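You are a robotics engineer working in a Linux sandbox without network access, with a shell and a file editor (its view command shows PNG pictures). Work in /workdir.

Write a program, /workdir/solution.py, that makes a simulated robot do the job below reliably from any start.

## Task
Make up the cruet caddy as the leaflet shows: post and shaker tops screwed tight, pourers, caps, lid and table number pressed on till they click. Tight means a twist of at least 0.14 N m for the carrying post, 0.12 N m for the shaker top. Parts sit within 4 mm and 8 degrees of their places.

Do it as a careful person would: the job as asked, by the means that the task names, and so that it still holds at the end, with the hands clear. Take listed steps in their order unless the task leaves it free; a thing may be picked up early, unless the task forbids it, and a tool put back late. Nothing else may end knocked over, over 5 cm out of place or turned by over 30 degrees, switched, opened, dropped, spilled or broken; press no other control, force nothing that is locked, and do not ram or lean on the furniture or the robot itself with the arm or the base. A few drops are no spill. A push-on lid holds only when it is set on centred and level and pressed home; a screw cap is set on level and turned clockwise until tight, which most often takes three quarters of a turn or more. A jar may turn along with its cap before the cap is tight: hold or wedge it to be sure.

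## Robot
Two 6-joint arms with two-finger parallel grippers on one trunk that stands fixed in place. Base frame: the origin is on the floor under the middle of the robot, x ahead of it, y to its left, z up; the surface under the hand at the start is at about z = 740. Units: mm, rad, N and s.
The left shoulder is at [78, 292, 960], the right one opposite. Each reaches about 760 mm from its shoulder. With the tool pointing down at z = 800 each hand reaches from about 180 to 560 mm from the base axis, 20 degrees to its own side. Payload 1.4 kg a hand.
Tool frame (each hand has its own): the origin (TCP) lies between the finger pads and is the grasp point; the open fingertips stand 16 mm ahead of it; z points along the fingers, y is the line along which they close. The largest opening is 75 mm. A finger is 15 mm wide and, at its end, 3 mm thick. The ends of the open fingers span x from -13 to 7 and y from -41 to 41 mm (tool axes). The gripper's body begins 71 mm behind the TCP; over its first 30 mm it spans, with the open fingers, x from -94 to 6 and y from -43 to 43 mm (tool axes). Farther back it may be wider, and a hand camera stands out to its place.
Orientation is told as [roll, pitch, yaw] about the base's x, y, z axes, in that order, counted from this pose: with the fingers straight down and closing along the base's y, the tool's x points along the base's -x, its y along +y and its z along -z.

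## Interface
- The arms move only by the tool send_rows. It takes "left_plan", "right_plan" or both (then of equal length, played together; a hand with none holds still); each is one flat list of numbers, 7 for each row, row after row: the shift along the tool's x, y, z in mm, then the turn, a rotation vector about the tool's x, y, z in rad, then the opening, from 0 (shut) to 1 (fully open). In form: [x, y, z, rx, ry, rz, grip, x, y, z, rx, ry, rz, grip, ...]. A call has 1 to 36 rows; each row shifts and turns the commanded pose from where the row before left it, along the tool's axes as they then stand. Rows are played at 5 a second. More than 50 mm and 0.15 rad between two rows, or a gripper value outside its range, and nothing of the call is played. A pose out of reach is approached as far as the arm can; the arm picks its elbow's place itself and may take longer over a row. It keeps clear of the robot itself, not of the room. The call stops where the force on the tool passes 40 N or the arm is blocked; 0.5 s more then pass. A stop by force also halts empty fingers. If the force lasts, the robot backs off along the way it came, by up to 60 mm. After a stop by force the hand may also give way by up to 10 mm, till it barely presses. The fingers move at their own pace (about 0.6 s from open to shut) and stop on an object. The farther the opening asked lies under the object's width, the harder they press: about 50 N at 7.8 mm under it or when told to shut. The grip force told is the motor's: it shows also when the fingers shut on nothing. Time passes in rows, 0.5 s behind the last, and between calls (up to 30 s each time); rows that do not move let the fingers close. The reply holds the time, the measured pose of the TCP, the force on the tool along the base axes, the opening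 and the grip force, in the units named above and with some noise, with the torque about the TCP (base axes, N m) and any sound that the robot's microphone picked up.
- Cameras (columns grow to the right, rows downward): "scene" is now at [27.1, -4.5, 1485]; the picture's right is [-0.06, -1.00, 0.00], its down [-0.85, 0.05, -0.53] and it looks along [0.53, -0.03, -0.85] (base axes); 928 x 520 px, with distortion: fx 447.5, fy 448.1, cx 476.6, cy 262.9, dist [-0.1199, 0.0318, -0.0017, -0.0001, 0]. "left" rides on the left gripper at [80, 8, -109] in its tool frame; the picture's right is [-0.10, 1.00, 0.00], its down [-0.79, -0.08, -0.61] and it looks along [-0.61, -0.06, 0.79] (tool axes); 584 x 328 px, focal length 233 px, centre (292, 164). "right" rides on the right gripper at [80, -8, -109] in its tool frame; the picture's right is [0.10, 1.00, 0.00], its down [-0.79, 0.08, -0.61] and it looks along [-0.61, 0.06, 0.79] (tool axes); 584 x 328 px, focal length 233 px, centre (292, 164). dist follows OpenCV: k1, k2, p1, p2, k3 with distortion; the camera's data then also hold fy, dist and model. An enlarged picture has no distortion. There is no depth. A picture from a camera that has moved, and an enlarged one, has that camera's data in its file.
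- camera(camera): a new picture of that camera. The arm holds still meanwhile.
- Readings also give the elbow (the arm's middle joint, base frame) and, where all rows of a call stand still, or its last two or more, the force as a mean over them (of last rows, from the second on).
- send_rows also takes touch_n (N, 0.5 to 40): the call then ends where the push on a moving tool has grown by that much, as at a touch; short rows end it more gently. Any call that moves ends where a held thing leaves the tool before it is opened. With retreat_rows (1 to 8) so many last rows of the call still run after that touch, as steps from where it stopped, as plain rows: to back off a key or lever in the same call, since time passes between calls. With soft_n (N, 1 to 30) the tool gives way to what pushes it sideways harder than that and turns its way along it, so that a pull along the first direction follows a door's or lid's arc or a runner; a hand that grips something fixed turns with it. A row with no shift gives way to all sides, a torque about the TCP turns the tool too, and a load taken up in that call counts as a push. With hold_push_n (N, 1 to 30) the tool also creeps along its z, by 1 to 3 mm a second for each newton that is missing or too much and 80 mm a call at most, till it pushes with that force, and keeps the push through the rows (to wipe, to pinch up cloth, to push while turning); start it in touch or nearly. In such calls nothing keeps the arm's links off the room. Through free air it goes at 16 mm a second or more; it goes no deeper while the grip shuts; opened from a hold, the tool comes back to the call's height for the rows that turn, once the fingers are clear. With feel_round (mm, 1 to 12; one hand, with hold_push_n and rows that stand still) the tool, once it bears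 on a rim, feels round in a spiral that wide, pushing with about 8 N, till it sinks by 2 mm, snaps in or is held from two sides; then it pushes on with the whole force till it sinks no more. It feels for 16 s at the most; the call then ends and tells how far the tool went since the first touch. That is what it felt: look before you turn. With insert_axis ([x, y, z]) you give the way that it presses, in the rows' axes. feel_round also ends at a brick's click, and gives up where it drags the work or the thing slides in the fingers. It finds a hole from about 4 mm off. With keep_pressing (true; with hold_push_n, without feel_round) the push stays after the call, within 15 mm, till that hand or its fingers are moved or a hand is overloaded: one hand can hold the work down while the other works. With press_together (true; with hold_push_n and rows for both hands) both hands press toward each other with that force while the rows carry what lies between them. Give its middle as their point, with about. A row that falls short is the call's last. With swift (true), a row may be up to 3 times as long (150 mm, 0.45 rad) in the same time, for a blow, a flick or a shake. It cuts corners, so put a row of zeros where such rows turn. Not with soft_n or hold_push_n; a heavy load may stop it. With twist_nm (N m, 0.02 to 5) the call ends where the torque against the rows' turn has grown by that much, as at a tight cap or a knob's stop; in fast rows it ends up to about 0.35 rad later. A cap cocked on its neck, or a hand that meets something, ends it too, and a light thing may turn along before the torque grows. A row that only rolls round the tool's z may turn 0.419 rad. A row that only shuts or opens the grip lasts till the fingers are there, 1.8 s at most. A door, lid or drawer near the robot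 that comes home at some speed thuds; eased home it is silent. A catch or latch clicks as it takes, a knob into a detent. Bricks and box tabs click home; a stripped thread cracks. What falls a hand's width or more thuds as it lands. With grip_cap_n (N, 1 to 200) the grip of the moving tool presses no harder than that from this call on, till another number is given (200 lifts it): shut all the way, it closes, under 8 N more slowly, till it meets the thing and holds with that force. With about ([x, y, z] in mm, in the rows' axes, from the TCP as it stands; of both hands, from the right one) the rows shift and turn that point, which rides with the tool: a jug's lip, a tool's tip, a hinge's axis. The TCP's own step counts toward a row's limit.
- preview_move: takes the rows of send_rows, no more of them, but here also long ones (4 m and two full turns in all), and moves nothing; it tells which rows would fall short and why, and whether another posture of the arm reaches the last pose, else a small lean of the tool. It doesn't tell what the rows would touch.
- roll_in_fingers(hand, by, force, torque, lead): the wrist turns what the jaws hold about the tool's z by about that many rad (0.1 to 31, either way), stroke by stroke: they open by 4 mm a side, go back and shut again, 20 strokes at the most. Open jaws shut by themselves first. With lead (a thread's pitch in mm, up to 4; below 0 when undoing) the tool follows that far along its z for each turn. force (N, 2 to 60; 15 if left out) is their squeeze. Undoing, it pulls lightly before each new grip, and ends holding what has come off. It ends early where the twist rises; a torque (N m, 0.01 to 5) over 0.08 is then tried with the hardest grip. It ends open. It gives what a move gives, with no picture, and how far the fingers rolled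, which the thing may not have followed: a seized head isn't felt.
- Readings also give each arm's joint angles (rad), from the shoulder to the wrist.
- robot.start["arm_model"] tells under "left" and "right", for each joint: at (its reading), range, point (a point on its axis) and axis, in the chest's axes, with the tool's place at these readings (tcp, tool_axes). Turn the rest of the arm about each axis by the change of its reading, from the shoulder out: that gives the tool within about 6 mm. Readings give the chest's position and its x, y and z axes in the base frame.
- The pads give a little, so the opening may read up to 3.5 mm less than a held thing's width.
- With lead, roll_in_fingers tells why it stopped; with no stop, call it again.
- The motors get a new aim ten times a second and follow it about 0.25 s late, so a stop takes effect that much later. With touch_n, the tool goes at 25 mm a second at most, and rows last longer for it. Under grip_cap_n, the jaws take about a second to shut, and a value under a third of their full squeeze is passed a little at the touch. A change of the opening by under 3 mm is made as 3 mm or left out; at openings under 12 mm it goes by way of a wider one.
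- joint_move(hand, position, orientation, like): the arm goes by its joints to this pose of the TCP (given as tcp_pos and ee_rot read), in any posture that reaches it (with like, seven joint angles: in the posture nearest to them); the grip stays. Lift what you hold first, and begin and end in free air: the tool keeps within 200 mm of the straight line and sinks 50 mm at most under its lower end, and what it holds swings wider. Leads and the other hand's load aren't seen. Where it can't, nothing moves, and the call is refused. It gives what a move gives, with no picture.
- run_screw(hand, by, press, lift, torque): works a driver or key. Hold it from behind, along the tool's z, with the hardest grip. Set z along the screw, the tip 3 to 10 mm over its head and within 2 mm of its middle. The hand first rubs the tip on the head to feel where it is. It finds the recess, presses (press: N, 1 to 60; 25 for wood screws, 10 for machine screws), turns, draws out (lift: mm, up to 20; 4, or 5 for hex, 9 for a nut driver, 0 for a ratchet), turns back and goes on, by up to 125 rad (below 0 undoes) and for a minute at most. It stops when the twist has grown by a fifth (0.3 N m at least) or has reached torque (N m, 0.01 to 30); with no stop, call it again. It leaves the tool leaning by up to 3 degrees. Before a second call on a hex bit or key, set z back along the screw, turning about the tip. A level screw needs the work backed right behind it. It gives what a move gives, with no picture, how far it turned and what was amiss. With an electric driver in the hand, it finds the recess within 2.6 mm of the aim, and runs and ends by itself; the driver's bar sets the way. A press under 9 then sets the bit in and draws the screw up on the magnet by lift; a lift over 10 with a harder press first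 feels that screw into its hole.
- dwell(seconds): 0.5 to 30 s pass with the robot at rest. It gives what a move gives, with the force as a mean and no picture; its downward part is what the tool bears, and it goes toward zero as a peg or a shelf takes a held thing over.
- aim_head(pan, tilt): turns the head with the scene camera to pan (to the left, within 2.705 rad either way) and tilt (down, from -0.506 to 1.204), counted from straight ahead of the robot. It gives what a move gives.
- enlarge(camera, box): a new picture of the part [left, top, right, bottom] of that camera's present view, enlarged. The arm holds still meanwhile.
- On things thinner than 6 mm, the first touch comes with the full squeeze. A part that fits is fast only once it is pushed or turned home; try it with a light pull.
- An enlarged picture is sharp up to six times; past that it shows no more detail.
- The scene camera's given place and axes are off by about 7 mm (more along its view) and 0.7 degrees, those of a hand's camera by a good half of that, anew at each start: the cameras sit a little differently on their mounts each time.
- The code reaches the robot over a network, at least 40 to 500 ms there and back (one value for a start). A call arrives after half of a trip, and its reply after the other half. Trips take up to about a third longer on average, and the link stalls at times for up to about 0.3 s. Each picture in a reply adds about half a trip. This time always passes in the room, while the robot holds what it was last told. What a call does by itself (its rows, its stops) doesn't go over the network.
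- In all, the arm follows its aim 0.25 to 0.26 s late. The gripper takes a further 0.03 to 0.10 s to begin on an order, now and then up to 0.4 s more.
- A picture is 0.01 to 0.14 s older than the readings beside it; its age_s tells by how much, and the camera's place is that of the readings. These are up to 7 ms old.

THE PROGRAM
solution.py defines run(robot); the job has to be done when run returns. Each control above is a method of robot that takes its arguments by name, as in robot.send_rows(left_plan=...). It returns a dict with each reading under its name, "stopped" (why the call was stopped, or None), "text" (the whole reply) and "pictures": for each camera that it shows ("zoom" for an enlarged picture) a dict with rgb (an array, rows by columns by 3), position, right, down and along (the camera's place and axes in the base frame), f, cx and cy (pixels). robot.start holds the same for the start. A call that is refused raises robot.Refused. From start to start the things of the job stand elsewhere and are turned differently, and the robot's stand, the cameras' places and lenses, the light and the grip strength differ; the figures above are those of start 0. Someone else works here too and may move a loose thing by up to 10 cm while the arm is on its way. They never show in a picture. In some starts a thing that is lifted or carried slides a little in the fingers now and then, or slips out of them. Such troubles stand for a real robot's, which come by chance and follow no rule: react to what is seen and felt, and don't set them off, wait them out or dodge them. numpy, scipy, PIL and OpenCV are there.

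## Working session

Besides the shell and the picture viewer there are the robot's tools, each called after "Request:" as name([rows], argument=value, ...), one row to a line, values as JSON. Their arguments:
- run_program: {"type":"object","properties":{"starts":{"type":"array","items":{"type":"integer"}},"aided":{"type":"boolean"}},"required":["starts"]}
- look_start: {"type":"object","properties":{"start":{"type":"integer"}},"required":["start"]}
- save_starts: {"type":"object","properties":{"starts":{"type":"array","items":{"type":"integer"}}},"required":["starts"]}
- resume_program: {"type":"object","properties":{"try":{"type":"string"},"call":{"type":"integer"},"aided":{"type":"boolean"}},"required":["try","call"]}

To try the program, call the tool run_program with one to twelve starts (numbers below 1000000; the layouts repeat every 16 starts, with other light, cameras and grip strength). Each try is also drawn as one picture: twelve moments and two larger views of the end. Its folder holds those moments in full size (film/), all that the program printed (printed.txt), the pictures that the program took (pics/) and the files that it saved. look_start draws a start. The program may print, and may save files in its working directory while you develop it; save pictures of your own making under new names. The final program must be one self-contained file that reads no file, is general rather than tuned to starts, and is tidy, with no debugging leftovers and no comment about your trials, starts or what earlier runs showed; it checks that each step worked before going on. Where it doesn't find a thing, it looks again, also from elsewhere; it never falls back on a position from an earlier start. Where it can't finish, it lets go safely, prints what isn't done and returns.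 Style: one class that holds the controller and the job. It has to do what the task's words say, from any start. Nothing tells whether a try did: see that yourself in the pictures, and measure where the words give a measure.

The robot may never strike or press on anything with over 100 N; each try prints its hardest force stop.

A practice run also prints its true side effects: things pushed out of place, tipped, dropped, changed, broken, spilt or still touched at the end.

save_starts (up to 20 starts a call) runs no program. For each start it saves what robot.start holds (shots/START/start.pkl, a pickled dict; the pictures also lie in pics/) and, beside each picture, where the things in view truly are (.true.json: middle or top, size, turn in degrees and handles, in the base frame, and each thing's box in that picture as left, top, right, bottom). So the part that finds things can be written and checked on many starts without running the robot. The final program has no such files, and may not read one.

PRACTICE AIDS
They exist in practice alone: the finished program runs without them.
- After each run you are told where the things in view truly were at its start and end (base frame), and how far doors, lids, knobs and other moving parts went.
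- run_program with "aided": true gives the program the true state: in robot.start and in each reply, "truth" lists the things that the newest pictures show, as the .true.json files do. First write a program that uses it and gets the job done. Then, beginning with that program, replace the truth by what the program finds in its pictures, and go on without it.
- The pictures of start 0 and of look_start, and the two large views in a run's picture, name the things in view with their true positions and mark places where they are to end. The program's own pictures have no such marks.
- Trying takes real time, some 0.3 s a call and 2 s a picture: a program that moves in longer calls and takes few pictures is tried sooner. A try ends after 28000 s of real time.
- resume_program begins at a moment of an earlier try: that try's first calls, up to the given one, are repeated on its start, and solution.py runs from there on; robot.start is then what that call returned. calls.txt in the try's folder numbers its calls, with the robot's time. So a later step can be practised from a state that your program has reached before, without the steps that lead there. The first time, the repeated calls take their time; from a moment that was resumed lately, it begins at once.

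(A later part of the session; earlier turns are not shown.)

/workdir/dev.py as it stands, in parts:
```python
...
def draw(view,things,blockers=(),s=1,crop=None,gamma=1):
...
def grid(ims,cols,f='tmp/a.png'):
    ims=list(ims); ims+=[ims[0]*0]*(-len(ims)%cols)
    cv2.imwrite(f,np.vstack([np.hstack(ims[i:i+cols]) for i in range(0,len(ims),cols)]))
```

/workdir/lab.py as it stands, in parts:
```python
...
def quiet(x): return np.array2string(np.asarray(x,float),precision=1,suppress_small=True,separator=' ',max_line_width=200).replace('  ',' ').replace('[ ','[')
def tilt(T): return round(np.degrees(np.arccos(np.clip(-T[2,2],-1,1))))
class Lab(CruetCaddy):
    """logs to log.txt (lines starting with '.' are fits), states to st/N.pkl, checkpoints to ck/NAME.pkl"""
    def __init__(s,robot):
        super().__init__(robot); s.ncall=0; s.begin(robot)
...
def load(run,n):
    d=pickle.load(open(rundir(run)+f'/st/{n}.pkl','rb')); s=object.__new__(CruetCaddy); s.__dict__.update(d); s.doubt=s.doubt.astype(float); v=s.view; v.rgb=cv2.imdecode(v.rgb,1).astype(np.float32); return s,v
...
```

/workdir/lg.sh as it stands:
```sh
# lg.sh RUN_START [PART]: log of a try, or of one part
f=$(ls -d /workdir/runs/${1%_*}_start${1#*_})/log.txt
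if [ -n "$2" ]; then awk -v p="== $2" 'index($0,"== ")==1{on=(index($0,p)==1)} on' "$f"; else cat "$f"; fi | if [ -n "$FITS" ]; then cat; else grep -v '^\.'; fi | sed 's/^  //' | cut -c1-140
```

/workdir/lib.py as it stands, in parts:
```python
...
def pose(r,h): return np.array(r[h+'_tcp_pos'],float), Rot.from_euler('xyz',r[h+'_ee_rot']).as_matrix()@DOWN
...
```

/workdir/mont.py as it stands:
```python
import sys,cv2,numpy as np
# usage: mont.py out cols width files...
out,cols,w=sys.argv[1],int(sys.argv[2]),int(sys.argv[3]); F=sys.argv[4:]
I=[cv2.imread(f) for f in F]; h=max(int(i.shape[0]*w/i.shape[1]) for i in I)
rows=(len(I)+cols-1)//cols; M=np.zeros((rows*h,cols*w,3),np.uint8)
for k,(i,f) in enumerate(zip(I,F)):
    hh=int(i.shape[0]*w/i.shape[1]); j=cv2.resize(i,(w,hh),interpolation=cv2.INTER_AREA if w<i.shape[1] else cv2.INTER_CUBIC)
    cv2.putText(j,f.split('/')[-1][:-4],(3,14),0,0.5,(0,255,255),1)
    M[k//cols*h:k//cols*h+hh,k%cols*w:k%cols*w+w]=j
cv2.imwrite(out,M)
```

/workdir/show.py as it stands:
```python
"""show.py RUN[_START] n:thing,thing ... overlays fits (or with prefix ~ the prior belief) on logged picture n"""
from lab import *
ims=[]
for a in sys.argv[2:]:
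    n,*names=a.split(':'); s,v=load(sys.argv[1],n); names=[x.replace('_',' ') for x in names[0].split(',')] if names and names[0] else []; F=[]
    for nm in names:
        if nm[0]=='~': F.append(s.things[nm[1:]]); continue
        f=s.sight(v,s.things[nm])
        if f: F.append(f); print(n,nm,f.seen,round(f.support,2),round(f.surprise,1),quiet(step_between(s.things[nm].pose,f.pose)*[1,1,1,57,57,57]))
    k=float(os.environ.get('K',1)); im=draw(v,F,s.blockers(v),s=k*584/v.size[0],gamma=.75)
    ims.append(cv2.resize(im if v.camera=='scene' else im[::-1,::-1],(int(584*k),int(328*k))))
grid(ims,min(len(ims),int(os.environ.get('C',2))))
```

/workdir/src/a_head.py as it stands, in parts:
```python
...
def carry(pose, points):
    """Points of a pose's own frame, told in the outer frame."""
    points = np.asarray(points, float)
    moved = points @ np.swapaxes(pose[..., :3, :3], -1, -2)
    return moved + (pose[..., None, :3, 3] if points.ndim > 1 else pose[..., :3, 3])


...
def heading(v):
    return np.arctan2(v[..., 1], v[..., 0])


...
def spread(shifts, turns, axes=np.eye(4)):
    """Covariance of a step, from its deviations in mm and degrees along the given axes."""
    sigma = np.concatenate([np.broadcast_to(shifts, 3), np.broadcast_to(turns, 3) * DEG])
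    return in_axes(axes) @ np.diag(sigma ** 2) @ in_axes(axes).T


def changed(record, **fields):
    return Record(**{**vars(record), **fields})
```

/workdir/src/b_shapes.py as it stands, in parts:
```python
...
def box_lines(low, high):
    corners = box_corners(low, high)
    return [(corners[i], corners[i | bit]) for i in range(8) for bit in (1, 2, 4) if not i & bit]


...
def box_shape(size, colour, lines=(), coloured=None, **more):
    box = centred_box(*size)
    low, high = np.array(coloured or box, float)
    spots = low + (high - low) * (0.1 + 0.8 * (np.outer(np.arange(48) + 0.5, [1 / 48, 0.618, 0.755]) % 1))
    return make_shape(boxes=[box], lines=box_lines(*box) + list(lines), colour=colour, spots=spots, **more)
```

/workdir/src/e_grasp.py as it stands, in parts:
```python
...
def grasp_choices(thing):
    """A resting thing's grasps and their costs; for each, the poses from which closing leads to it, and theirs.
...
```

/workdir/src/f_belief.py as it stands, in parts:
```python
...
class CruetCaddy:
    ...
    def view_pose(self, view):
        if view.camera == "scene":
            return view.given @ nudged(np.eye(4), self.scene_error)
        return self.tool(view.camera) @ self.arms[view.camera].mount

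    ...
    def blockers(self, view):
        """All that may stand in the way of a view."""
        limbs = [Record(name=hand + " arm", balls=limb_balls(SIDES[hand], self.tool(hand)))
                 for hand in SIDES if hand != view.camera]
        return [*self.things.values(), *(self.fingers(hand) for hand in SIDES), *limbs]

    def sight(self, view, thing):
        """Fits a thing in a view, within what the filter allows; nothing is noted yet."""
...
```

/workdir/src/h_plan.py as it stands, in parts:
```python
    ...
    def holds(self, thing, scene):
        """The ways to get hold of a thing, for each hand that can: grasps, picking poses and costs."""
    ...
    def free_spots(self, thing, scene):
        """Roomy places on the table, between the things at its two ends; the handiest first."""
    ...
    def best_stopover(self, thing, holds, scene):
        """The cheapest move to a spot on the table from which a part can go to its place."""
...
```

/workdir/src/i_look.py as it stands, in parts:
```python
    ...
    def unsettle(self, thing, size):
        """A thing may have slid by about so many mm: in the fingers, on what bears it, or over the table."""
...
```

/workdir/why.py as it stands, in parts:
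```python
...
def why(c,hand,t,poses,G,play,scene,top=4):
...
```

```bash
cd /workdir && FITS=1 ./lg.sh 038_33 'cap 1' | sed -n '1,28p' | cut -c1-110; grep 'lead' runs/038_start33/log.txt | head -20;  FITS=1 ./lg.sh 038_39 'cap 1' | grep -v 'block\|pressed' | sed -n '1,22p' | cut -c1-110; ./lg.sh 038_39 | grep -v 'twist\|pressed 6' | sed 's/F\[[^]]*\]//' | sed -n '/== cap 1/,/== salt/p'
```

```text
== cap 1 #904 clock 1061 real 903
. #910 s cap 1: n91 sup 0.81 sur 1 size 1 d[4.6 -2.9 -7.4 -0.  0. -1.1]
. #910 s lead cap 1 0.00->1.77 
#910 move cap 1 cost 1.7 right place  from[490.1 -282. ] tilt 10 z9
#912 r NOT SEEN stand n63 sup 0.39 sur 3
. #913 r cap 1: n142 sup 0.84 sur 2 size 0 d[-0.2 1.2 -1.6 -0.1 0.  0. ]
. #913 r lead cap 1 1.77->3.98 
. #915 r cap 1: n226 sup 0.78 sur 0 size 0 d[-0. -0.5 -0.8 0.1 -0. -0. ]
. #915 r lead cap 1 3.98->8.11 
#917 grip w13.3
. #919 r cap 1: n114 sup 0.82 sur 1 size 12 d[0.2 -2.5 -6.7 -4.3 0.4 -0.1]
#919 move cap 1 cost 1.4 right place  
. #922 r pourer 2: n70 sup 0.85 sur 4 size 0 d[-1.2 0.7 -1.7 0.1 0.  0. ]
. #922 r cap 1: n45 sup 0.76 sur 0 size 1 d[0.9 0.6 0.2 0.4 -0.6 0. ]
. #923 s pourer 2: n88 sup 0.74 sur 2 size 0 d[1.8 -0.1 -2.1 -0.1 -0.3 -0.1]
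. #923 s hidden cap 1
. #927 r pourer 2: n116 sup 0.79 sur 7 size 0 d[2.1 0.1 -0.1 0.  0.3 -0.1]
. #927 r cap 1: n51 sup 0.76 sur 0 size 0.5 d[0.8 0.6 0.4 -0.  0.2 0. ]
. #928 s hidden pourer 2
. #928 s hidden cap 1
#935 lowered left 15.0 F[1.1, 0.7, 3.4] off[-0.2 0.2 13. ] 2deg tilt 76
#937 pressed 6: peak 6.8 went[-0.2 0.5 1.5]
. #942 r pourer 2: n130 sup 0.76 sur 5 size 0 d[1.9 -0.1 0.8 -0.  0.3 -0.2]
. #942 r cap 1: n51 sup 0.73 sur 0 size 0.5 d[0.5 0.3 0.2 -0.1 0.2 0. ]
. #943 s hidden pourer 2
. #943 s hidden cap 1
#950 lowered left 14.3 F[-0.5, -0.3, 3.6] off[0.7 0.2 12.3] 1deg tilt 76
#953 pressed 6: peak 10.5 went[-0.5 0.7 1.6]
. #910 s lead cap 1 0.00->1.77 
. #913 r lead cap 1 1.77->3.98 
. #915 r lead cap 1 3.98->8.11 
. #1323 r lead cap 1 0.00->1.41 
. #1325 r lead cap 1 1.41->3.01 
. #1535 s lead cap 2 0.00->0.35 
== cap 1 #2060 clock 2192 real 3245
. #2068 s cap 1: n82 sup 0.70 sur 2 size 1 d[5.5 -1.7 -6.1 0.1 -0. -4.3]
. #2068 s lead cap 1 0.00->1.67 
#2068 move cap 1 cost 6.0 right place  from[611. -200.] tilt 40 z10
. #2071 r cap 1: n143 sup 0.85 sur 2 size 0 d[-0.8 -0.3 0.1 -0.2 0.1 1.4]
. #2071 r lead cap 1 1.67->3.38 
. #2073 r cap 1: n246 sup 0.80 sur 6 size 0 d[0.2 -1.7 0.1 -0.1 0.1 0.4]
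. #2073 r lead cap 1 3.38->4.83 
#2075 grip w13.2
. #2077 r cap 1: n140 sup 0.94 sur 16 size 0 d[0.8 1.6 1.1 -3.6 1.5 -0.1]
#2077 move cap 1 cost 1.7 right place  
. #2080 r pourer 2: n85 sup 0.84 sur 1 size 0 d[0.2 0.5 0.2 0. -0.1 -0. ]
. #2080 r cap 1: n119 sup 0.92 sur 1 size 1 d[0.3 -0.2 -1. -0.8 -1.1 -0. ]
. #2081 s hidden pourer 2
. #2081 s hidden cap 1
. #2085 r hidden pourer 2
. #2085 r cap 1: n125 sup 0.89 sur 0 size 0.5 d[0.2 -0.2 -0.7 -0.4 -0.5 0. ]
. #2086 s hidden pourer 2
. #2086 s hidden cap 1
#2099 lowered left 11.9 F[-1.5, -1.5, 4.6] off[0.7 -0.6 9.9] 2deg tilt 47
. #2106 r hidden pourer 2
. #2106 r cap 1: n127 sup 0.90 sur 0 size 0.5 d[0.1 -0.1 -0.5 -0.2 -0.2 0. ]
== cap 1 #2060 clock 2192 real 3245
#2068 move cap 1 cost 6.0 right place  from[611. -200.] tilt 40 z10
#2075 grip w13.2
#2077 move cap 1 cost 1.7 right place  
#2099 lowered left 11.9  off[0.7 -0.6 9.9] 2deg tilt 47
#2119 lowered left 12.0  off[0.3 0.2 10. ] 1deg tilt 47
#2138 lowered left 11.9  off[0.9 -2.3 9.9] 2deg tilt 47
#2159 lowered left 12.5  off[0.3 0.5 10.5] 1deg tilt 46
#2178 lowered left 11.9  off[2.1 -0.3 9.9] 1deg tilt 46
#2198 lowered left 11.2  off[-0.7 -0.5 9.2] 1deg tilt 46
#2209 lowered left 2.5   tilt 47
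#2212 pressed 8: peak 12.3 went[-0.2 -0.8 0.7]
#2218 inspected cap 1 off[-0. -0.8 0.5] 0deg true-est[3.7 -7.2 -1.6] tilt 0
#2234 lowered left 7.2   tilt 21
#2240 heard snap
#2241 pressed 32: peak 24.5 went[-1.6 -0.8 0.1]
#2247 inspected cap 1 off[-0. -0.9 0.2] 0deg true-est[3.8 -5.9 -2.2] tilt 0
== cap 2 #2248 clock 2403 real 3414
#2256 move cap 2 cost 8.8 right table [305.5 -47.8] from[497.6 -572. ] tilt 30 z11
#2264 grip w13.0
#2266 move cap 2 cost 8.0 right table [305.5 -47.8] 
#2275 lowered left 9.0   tilt 31
#2286 move cap 2 cost 1.7 right place  from[306.1 -48.8] tilt 10 z9
#2293 grip w13.0
#2295 move cap 2 cost 1.2 right place  
#2318 lowered left 3.3  off[2.8 2.3 1.4] 2deg tilt 79
#2321 pressed 8: peak 12.8 went[0.2 -0.4 0.7]
#2327 inspected cap 2 off[-0.1 0.1 0.5] 1deg true-est[4.3 -5.4 -1.2] tilt 0
#2339 lowered left 6.6   tilt 10
#2342 heard snap
#2343 pressed 32: peak 18.3 went[-0. -0.3 0.2]
#2349 inspected cap 2 off[-0.1 0.7 0.4] 2deg true-est[4.8 -5.8 -2.1] tilt 0
== salt #2350 clock 2539 real 3521
```

```bash
cd /workdir && K=0.87 C=3 ./py show.py 038_33 915:cap_1 919:~cap_1 919:cap_1 922:~cap_1,~pourer_2 927:~cap_1,~pourer_2 942:~cap_1,~pourer_2; cp tmp/a.png tmp/b.png;  K=0.87 C=3 ./py show.py 038_39 2077:cap_1 2080:~cap_1,~pourer_2 2085:~cap_1,~pourer_2; ./py mont.py tmp/c.png 1 1524 tmp/b.png tmp/a.png; ls tmp/c.png
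```

```text
915 cap 1 226 0.79 0.3 [-0. -0.5 -0.8 0.1 -0. -0.1]
919 cap 1 160 0.69 1.5 [0.1 0.9 -0.1 0.2 -0.  0.1]
2077 cap 1 140 0.94 15.7 [0.8 1.6 1.1 -3.6 1.5 -0.1][ WARN:0@0.022] global loadsave.cpp:275 findDecoder imread_('tmp/a.png'): can't open/read file: check file path/integrity
Traceback (most recent call last):
  File "/workdir/mont.py", line 4, in <module>
    I=[cv2.imread(f) for f in F]; h=max(int(i.shape[0]*w/i.shape[1]) for i in I)
                                    ~~~^^^^^^^^^^^^^^^^^^^^^^^^^^^^^^^^^^^^^^^^^
  File "/workdir/mont.py", line 4, in <genexpr>
    I=[cv2.imread(f) for f in F]; h=max(int(i.shape[0]*w/i.shape[1]) for i in I)
                                            ^^^^^^^
AttributeError: 'NoneType' object has no attribute 'shape'
ls: cannot access 'tmp/c.png': No such file or directory
```

```bash
cd /workdir && python3 - <<'E'
s=open('show.py').read()
s=s.replace("for a in sys.argv[2:]:\n","for a in sys.argv[2:]:\n    if a[0]=='@': sys.argv[1]=a[1:]; continue\n")
open('show.py','w').write(s)
E
K=0.87 C=3 ./py show.py 038_33 915:cap_1 919:~cap_1 919: 922:~cap_1,~pourer_2 927:~cap_1,~pourer_2 942:~cap_1,~pourer_2 @038_39 2077:cap_1 2080:~cap_1,~pourer_2 2085:~cap_1,~pourer_2; ls tmp/a.png
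```

```text
915 cap 1 226 0.79 0.3 [-0. -0.5 -0.8 0.1 -0. -0.1]
2077 cap 1 140 0.94 15.7 [0.8 1.6 1.1 -3.6 1.5 -0.1]
tmp/a.png
```

View /workdir/tmp/a.png

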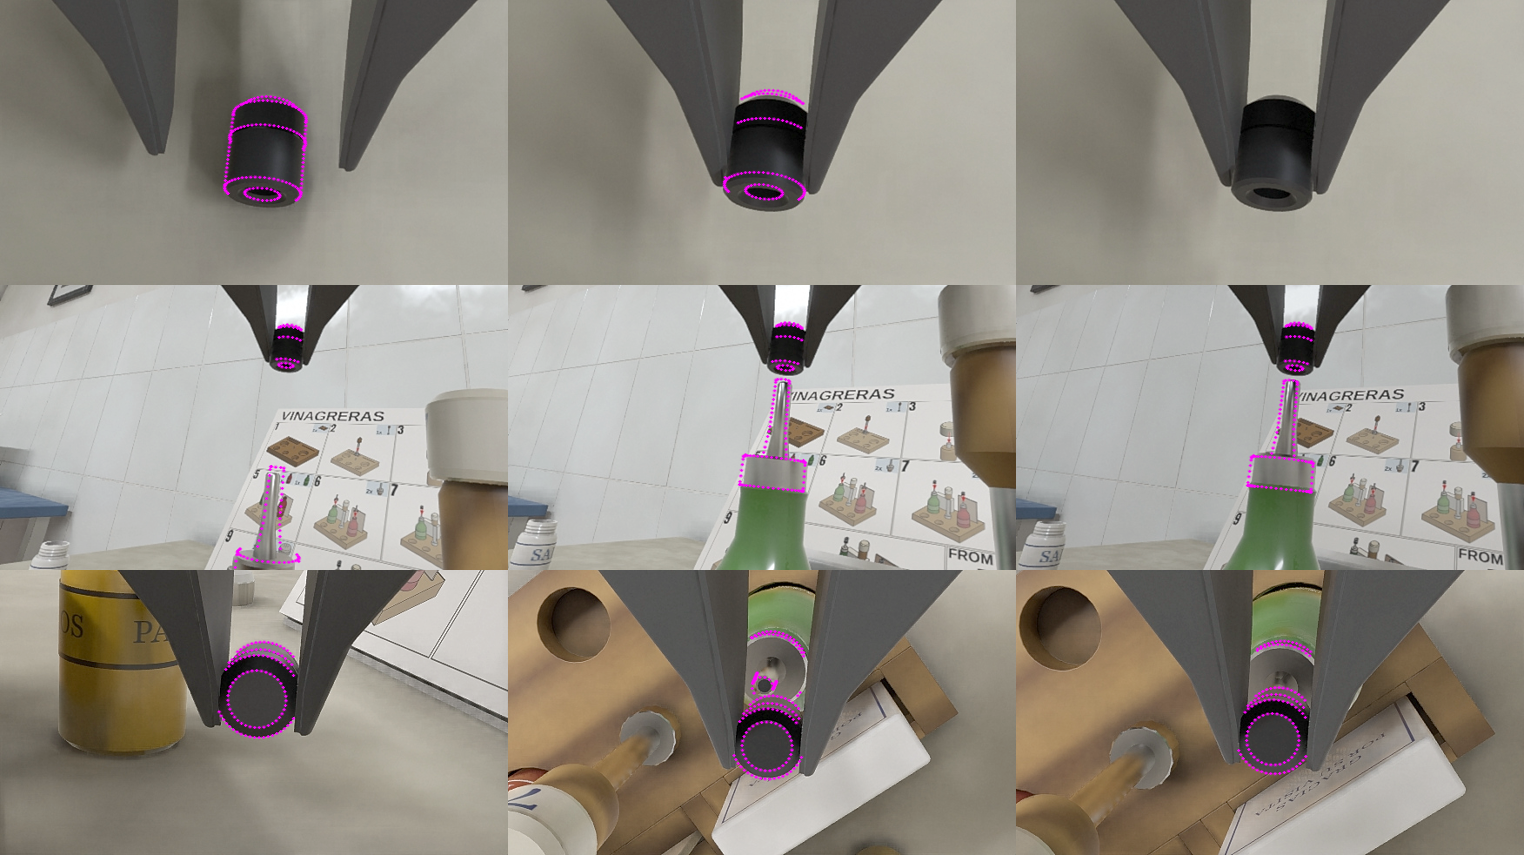

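```bash
cd /workdir && cat why.py; cat map.py | head -30; cat feas.py; K=1.3 C=2 ./py show.py 038_33 787:~pourer_1,~holder,~stand 294:holder 295:napkins @038_39 1122: && ls tmp/a.png
```

```text
from feas import *
def why(c,hand,t,poses,G,play,scene,top=4):
    tools=poses@G; op=np.broadcast_to(girth(t.shape,G)+play,tools.shape[:-2]).ravel(); zs=np.broadcast_to(carry(G,PINCH)[...,2],tools.shape[:-2]).ravel()
    T=tools.reshape(-1,4,4); lw=np.minimum(leeway(SIDES[hand],T),leeway(SIDES[hand],shift(25*Z)@T))
    obs=[o for o in scene.values() if o.name!=t.name]
    g=np.min([clearance(SIDES[hand],shift(u*Z)@T@shift(-b*Z),op,obs) for u,b in((0,0),(25,0),(25,40))],0)
    sc=np.minimum(lw*100-1,g-1.5)
    for i in np.argsort(-sc)[:top]:
        who=min(obs,key=lambda o:min(gap_to([o],*arm_balls(SIDES[hand],(shift(u*Z)@T[i]@shift(-b*Z))[None],op[i]))[0] for u,b in((0,0),(25,0),(25,40)))).name
        P=posture(SIDES[hand],T[i]); print(' ',hand,np.unravel_index(i,tools.shape[:-2]),f'z{zs[i]:.0f} lw {lw[i]*100:.1f} gap {g[i]:.1f} {who} tilt {np.degrees(np.arccos(-T[i,2,2])):.0f} st {P.stretch:.0f}',P.angles)
if __name__=='__main__':
  for i,n,early in((8,'cap 1',1),(6,'pourer 1',0)):
    c=world(i); A=list(sum(STEPS,())); S=c.things if early else c.foresee(A[:A.index(n)]); t=S[n]; print(i,n,early)
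    for h in SIDES: why(c,h,t,t.pose,grasp_choices(t)[2],18,S,3)
  for k in GRIPS:
    if k not in('menu','napkins'):
      G=standing_grasps(k)[0]; L=lying_grasps(mk(k,resting(k,True)))[0]; print(k,len(G),'/',12*len(GRIPS[k]),np.unique(girth(SHAPES[k],G)),len(L),'/',24*len(GRIPS[k]),np.unique(girth(SHAPES[k],L)))
  print(len(flat_grasps('menu')[0]),len(flat_grasps('napkins')[0]))
from feas import *
def draw_map(things,k=.5,title=''):
    im=np.full((int(900*k),int(1400*k),3),255,np.uint8); px=lambda P:(np.c_[700-P[...,1].ravel(),900-P[...,0].ravel()]*k).astype(np.int32)
    for sd in(1,-1): cv2.circle(im,tuple(px(arm_base(sd))[0].tolist()),int(705*k),(200,200,255))
    for n,t in things.items():
        for part in t.shape.skin: cv2.polylines(im,[cv2.convexHull(px(carry(t.pose,part)))],True,(90,90,90))
        c=px(carry(t.pose,t.shape.middle))[0]; cv2.putText(im,n[:4]+n[-1]*(' ' in n),(int(c[0])+6,int(c[1])-6),0,.38,(0,0,200))
        if n=='block': cv2.circle(im,tuple(px(carry(t.pose,np.array([57.6,61,0.])))[0].tolist()),4,(255,0,0),-1)
        if t.kind in('cap','pourer'): cv2.line(im,*[tuple(p) for p in px(carry(t.pose,np.array([[0,0,0],[0,0,60.]]))).tolist()],(0,160,0))
    cv2.putText(im,title,(5,20),0,.7,(0,0,0)); return im[:int(760*k)]
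if __name__=='__main__': grid([draw_map(world(int(i)).things,.6,i) for i in sys.argv[1:]],2)
from lay import *
from mock import Mock
LID={2:(749,254),14:(560,210)}
def world(i,cls=CruetCaddy):
    c=cls(Mock(i)); T=truth(i)
    if 'lid' not in T: T['lid']=mk('lid',shift([*LID[i],740] if i in LID else lid(i)))
    if i==1: T['pourer 1'].pose=shift([490,-362,0])@turn(Z,np.pi)@resting('pourer',True)
    for n,t in T.items(): c.put(n,t.pose,spread(.1,.1))
    c.put('leaflet',shift([740 if i not in(0,2) else 790,c.things['block'].pose[1,3]-20,0])@turn(Z,-1.48)@resting('leaflet'),spread(1,1)); c.reading_for=lambda h,t,r=1:t
    y=[t.pose[1,3] for t in c.things.values()]; c.span=(min(y),max(y))
    return c
if __name__=='__main__':
  for i in map(int,sys.argv[1:]):
    c=world(i); o=[]; t0=time.time(); done=[]
    for n in sum(STEPS,()):
        if n not in c.things: continue
        S=c.foresee(done); m=c.best_move(n,S); done.append(n)
        if m.cost>9:
            t=S[n]; H=c.holds(t,S); 
            o.append(f"{n}:{m.cost:.0f}{getattr(m,'to','-')[0]}(pick {' '.join(f'{h[0]}{v[2][0]:.0f}' for h,v in H.items())})".replace('inf','-'))
    print(i,f'{time.time()-t0:.0f}s',' '.join(o),flush=True)
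294 holder 251 0.29 1.9 [0.6 -0.4 -0.5 -0.3 -0.2 0.1]
295 napkins 228 0.8 11.5 [2.4 -3.2 -4.7 -0.3 0.  0. ]
tmp/a.png
```

View /workdir/tmp/a.png

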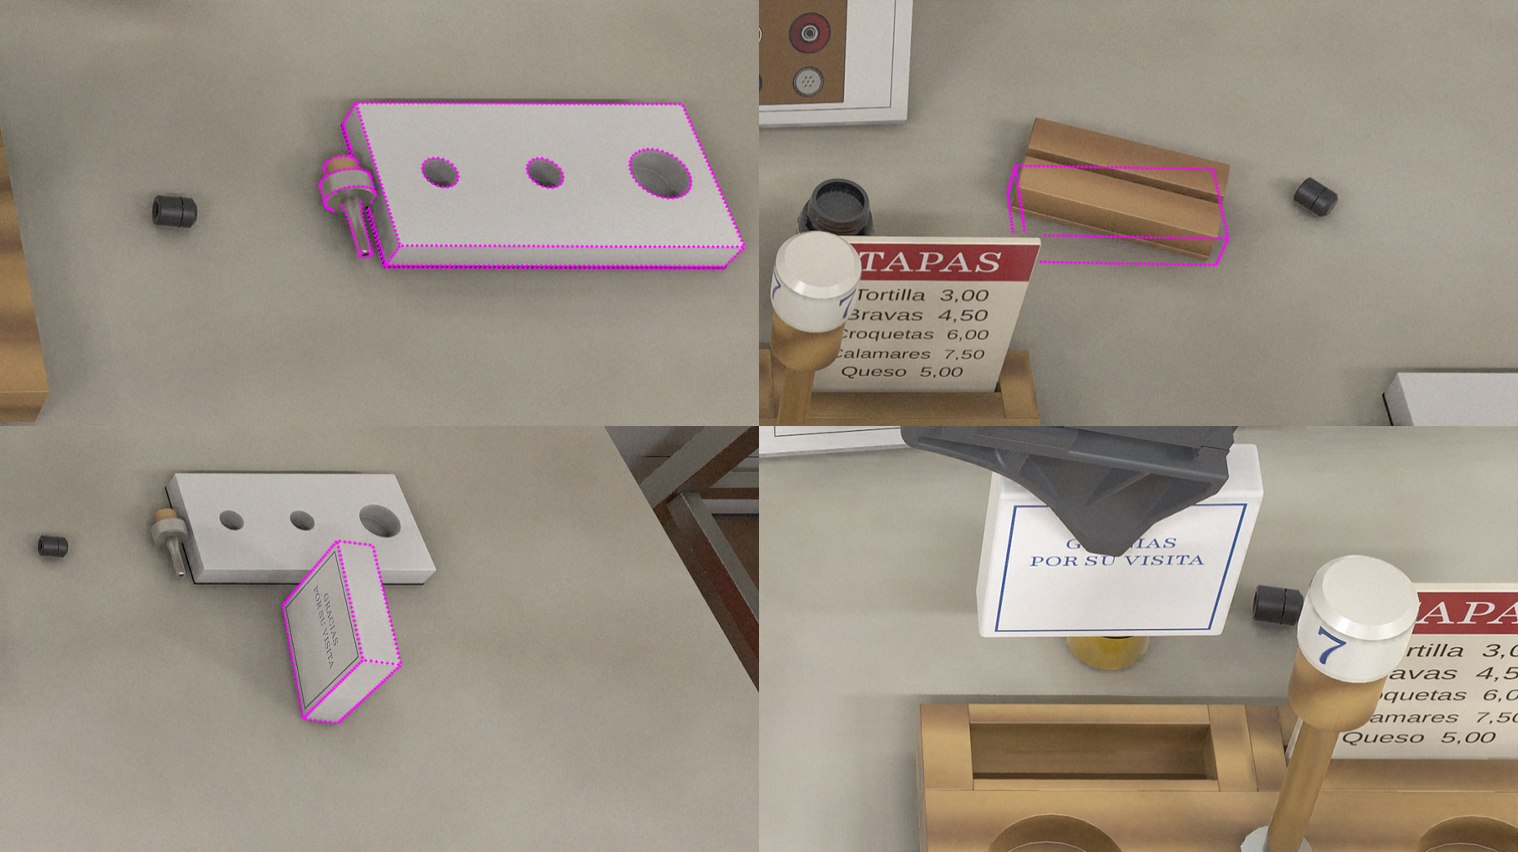

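```bash
cd /workdir && cat > tmp/q.py <<'E'
from lab import *
from why import why
s,v=load('038_33',787); t=s.things['pourer 1']; print(quiet(t.pose[:3,3]),np.degrees(heading(t.pose[:3,2])),quiet(s.things['holder'].pose[:3,3]),quiet(s.things['stand'].pose[:3,3]))
H=s.holds(t,s.things); print({h:(len(x[0]),x[2][:6]) for h,x in H.items()})
for h in SIDES: why(s,h,t,t.pose,grasp_choices(t)[2],18,s.things,3)
print(s.best_stopover(t,H,s.things).cost, len(s.free_spots(t,s.things)),s.span,[x for x in s.truth if 'foot' in x['name']])
E
./py tmp/q.py
```

```text
[513.8 -374.4 751.5] 179.24103231450314 [662. -278.6 739.6] [503.1 -466.7 740. ]
{}
  left (43, 8) z40 lw -89.4 gap -4.3 stand tilt 34 st 603 [ 1.08  1.61  0.24  0.72  1.75 -2.87]
  left (39, 8) z44 lw -89.6 gap -4.7 stand tilt 53 st 604 [1.07 1.6  0.24 0.4  1.83 0.2 ]
  left (37, 8) z43 lw -99.2 gap -4.7 stand tilt 50 st 613 [1.07 1.59 0.24 0.46 1.81 0.21]
  right (25, 7) z41 lw 64.0 gap -3.6 stand tilt 0 st 430 [0.1  0.91 1.41 0.82 1.57 0.82]
  right (27, 7) z40 lw 82.1 gap -4.1 stand tilt 10 st 403 [0.15 0.8  1.59 0.64 1.7  0.87]
  right (39, 2) z44 lw 57.0 gap -4.5 stand tilt 53 st 226 [ 0.16  0.6   2.48 -0.86  1.52 -0.04]
inf 18 (-523.0617397591731, 366.0726119624108) []
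```

```bash
cd /workdir && cat > ed.py <<'E'
import glob
def path(f): return '/workdir/'+f if '.' in f else glob.glob(f'/workdir/src/{f}*.py')[0]
def sub(f,a,b,n=1):
    f=path(f); s=open(f).read(); assert a in s,(f,a[:60]); open(f,'w').write(s.replace(a,b) if n==0 else s.replace(a,b,n))
def cut(f,a,b,new):
    p=path(f); s=open(p).read(); i=s.index(a); j=s.index(b,i) if b else len(s); open(p,'w').write(s[:i]+new+s[j:])
E
./py tmp/e.py 2>&1 | tail -1; ./py tmp/q.py 2>&1 | tail -3; tail -30 src/a_head.py | head -5; head -8 src/b_shapes.py
```

```text
(1201, 2562, 3) 123
[] 226 376 60.15979599952698 [8, 2, 3, 4, 1]
def heading(v):
    return np.arctan2(v[..., 1], v[..., 0])


def wrapped(angle, period=2 * np.pi):
# ---------------------------------------------------------------------------------------------
# The parts. Each has its origin in the middle of its underside and z up, as it stands at the end.
# ---------------------------------------------------------------------------------------------
FILLET = 2.0


def box_corners(low, high):
    return np.array([(x, y, z) for x in (low[0], high[0]) for y in (low[1], high[1])
```

```bash
cd /workdir && cat > tmp/q.py <<'E'
from lab import *
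import dev,lab
V=[('038_39',1127),('038_39',1107),('038_35',981),('038_35',1003),('038_33',295),('038_33',314),('038_33',687),('038_39',1786)]
L=[load(*x) for x in V]; print([x for x in L[0][0].truth if 'napkin' in x['name']])
def mkn(l=85,w=22,h=85,ix=None,iz=None):
    lines=[] if ix is None else [(a*[1,0,1]+[0,y,0],b*[1,0,1]+[0,y,0]) for y in(-w/2,w/2) for a,b in box_lines((-ix,0,h/2-iz),(ix,1,h/2+iz)) if a[1]==b[1]==0]
    return rounded(box_shape((l,w,h),'white',lines))
def run(sh,show=0):
    o=[];ims=[]
    for (s,v),st in zip(L,starts):
        t=changed(s.things['napkins'],shape=sh,pose=st,spread=spread(2,1.5)); v.pose=s.view_pose(v); f=fit(v,t,s.blockers(v),st,5); o.append(f.support)
        if show: ims.append(draw(v,[f],s.blockers(v),s=1.3,crop=(380,330),gamma=.75))
    if show: grid(ims,4)
    return np.round(o,2),round(np.mean(o),3)
starts=[]
for s,v in L:
    t=s.things['napkins']; t.shape=mkn(); s.unsettle(t,8); starts.append(s.sight(v,t).pose)
print('sharp',run(SHAPES['napkins'])); print('round',run(mkn()))
for ix in(36,36.5,37,37.5,38,38.5,39): print(ix,run(mkn(ix=ix,iz=ix)))
run(mkn(),1)
E
./py tmp/q.py 2>&1 | tail -12
```

```text
[{'name': 'napkin pack', 'centre': [526.0, -135.0, 818.0], 'size': [85.0, 22.0, 85.0], 'yaw': 90.0, 'tilt': 0, 'foot_top_z': [775.0, 861.0]}]
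sharp (array([0.86, 0.89, 0.91, 0.75, 0.79, 0.96, 0.92, 0.92]), 0.875)
round (array([0.88, 0.85, 0.86, 0.85, 0.72, 0.98, 0.93, 0.9 ]), 0.873)
36 (array([0.76, 0.88, 0.77, 0.82, 0.8 , 0.84, 0.74, 0.73]), 0.791)
36.5 (array([0.78, 0.91, 0.86, 0.84, 0.81, 0.97, 0.88, 0.81]), 0.856)
37 (array([0.76, 0.89, 0.82, 0.82, 0.77, 0.78, 0.82, 0.84]), 0.811)
37.5 (array([0.77, 0.87, 0.88, 0.86, 0.75, 0.93, 0.94, 0.9 ]), 0.863)
38 (array([0.66, 0.78, 0.79, 0.74, 0.77, 0.84, 0.84, 0.78]), 0.776)
38.5 (array([0.62, 0.72, 0.73, 0.64, 0.75, 0.63, 0.71, 0.71]), 0.69)
39 (array([0.65, 0.76, 0.72, 0.65, 0.7 , 0.54, 0.74, 0.72]), 0.685)
```

View /workdir/tmp/a.png

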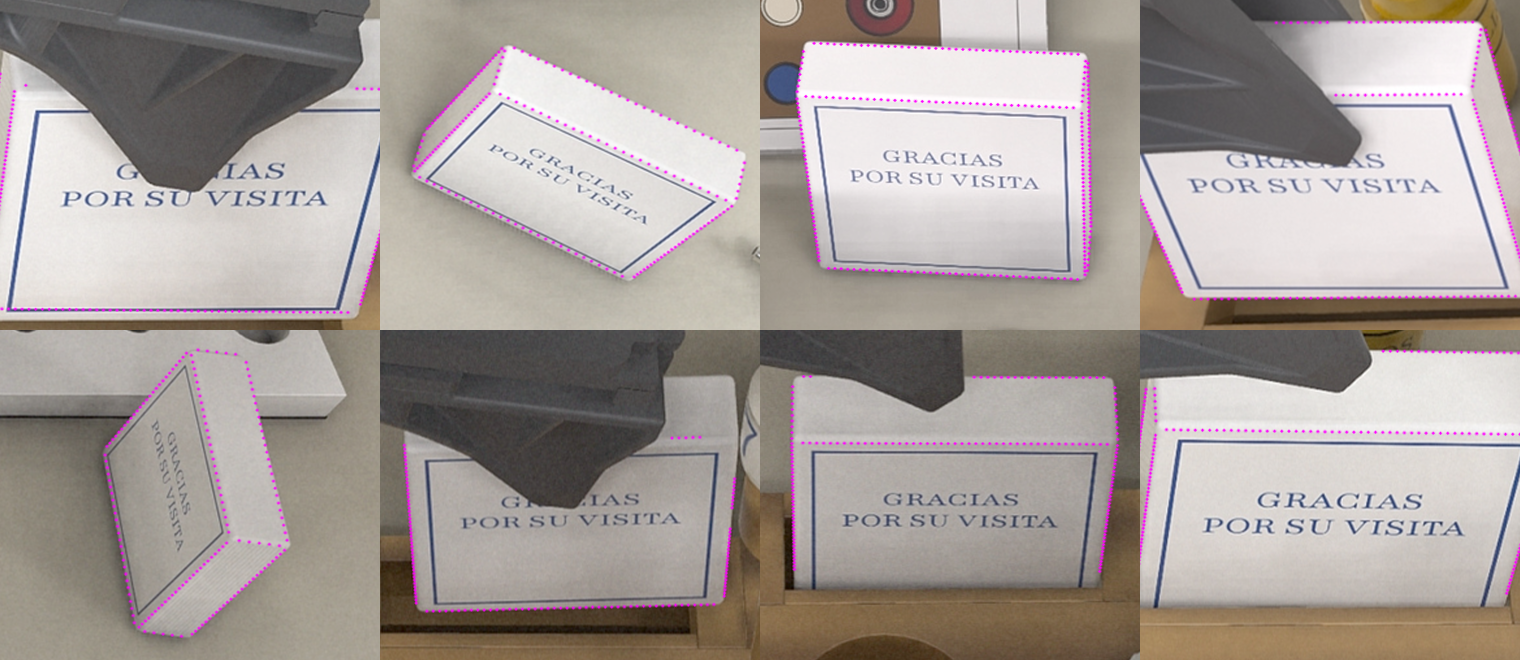

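```bash
cd /workdir && cat > tmp/q.py <<'E'
from lab import *
for n in (13,909,1298,1301,1320,1535):
    try: s,v=load('038_33',n)
    except Exception as e: print(n,e); continue
    print(n,{k:quiet(carry(t.pose,t.shape.middle)) for k,t in s.things.items() if 'cap' in k or 'pourer' in k},[(x['centre']) for x in s.truth or [] if 'cap' in x['name']])
E
./py tmp/q.py; grep -n 'cap 2' runs/038_start33/log.txt | head -8 | cut -c1-120; K=1.3 ./py show.py 038_33 1298:~cap_2 1535:cap_2
```

```text
13 {} [[658.0, -378.0, 747.0], [487.0, -289.0, 747.0]]
909 {'pourer 1': '[488.6 -374.  751.5]', 'pourer 2': '[472.3 -11.9 879.9]', 'cap 1': '[489.2 -290.9 747.1]', 'cap 2': '[660.3 -379.7 747.1]'} [[658.0, -378.0, 747.0], [487.0, -289.0, 747.0]]
1298 {'pourer 1': '[488.2 -373.9 751.5]', 'pourer 2': '[472.9 -12.1 879.4]', 'cap 2': '[659.9 -379.6 747.1]'} [[658.0, -378.0, 747.0], [437.0, -57.0, 779.0]]
1301 {'pourer 1': '[487. -373.8 751.5]', 'pourer 2': '[472.3 -12. 879.4]', 'cap 2': '[658.6 -379.8 747.1]', 'cap 1': '[654.4 -376.1 749. ]'} [[625.0, -433.0, 747.0], [437.0, -57.0, 779.0]]
1320 {'pourer 1': '[487. -373.8 751.5]', 'pourer 2': '[472.3 -12. 879.4]'} [[625.0, -433.0, 747.0], [437.0, -57.0, 779.0]]
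1535 {'pourer 1': '[487.1 -373.8 751.5]', 'pourer 2': '[471.5 -12.2 879.3]', 'cap 1': '[471.5 -12.1 902.7]', 'cap 2': '[658.6 -379.7 747.1]'} [[472.0, -11.0, 901.0], [437.0, -57.0, 779.0]]
20:. #13 s cap 2: n42 sup 0.71 sur 0 size - d[2.2 -1.3 -3.3 0. -0.  1.7]
670:  #1310 s NOT SEEN cap 2 n34 sup 0.15 sur 0
673:  #1320 scan scene: found ['cap 1'] missing ['cap 2']
718:  #1416 s NOT SEEN cap 2 n80 sup 0.14 sur 0
719:  #1425 scan scene: found [] missing ['cap 2']
744:  #1475 s NOT SEEN cap 2 n80 sup 0.14 sur 1
745:  #1484 scan scene: found [] missing ['cap 2']
771:. #1535 s cap 2: n16 sup 0.68 sur 17 size 12 d[9.5 54.  2.1 0. -0. 29.2]Traceback (most recent call last):
  File "/workdir/show.py", line 11, in <module>
    k=float(os.environ.get('K',1)); im=draw(v,F,s.blockers(v),s=k*584/v.size[0],gamma=.75)
                                       ~~~~^^^^^^^^^^^^^^^^^^^^^^^^^^^^^^^^^^^^^^^^^^^^^^^
  File "/workdir/dev.py", line 14, in draw
    _,px,n=contour(view,t,[*things,*blockers],spacing=5); P.append(px)
           ~~~~~~~^^^^^^^^^^^^^^^^^^^^^^^^^^^^^^^^^^^^^^
  File "src", line 403, in contour
  File "src", line 338, in outline
AttributeError: 'types.SimpleNamespace' object has no attribute 'fillets'
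```

```bash
cd /workdir; wc -l src/*.py; ls
```

```text
   100 src/a_head.py
    68 src/b_shapes.py
    82 src/b_table.py
   413 src/c_vision.py
   258 src/d_arm.py
   100 src/e_grasp.py
   220 src/f_belief.py
   200 src/g_motion.py
   196 src/h_plan.py
   108 src/i_look.py
   220 src/j_skills.py
    67 src/k_screw.py
   115 src/l_survey.py
   104 src/m_job.py
     2 src/z_run.py
  2253 total
__pycache__
bak
cal1.py
cal2.py
dev.py
dev_solution.py
ed.py
feas.py
kin0.py
lab.py
lay.py
lg.sh
lib.py
map.py
mock.py
mode.sh
mont.py
pics
py
rect.py
rect2.py
rect3.py
refine.py
runs
shots
show.py
side.py
slides.py
solution.py
src
start0
tmp
why.py
```

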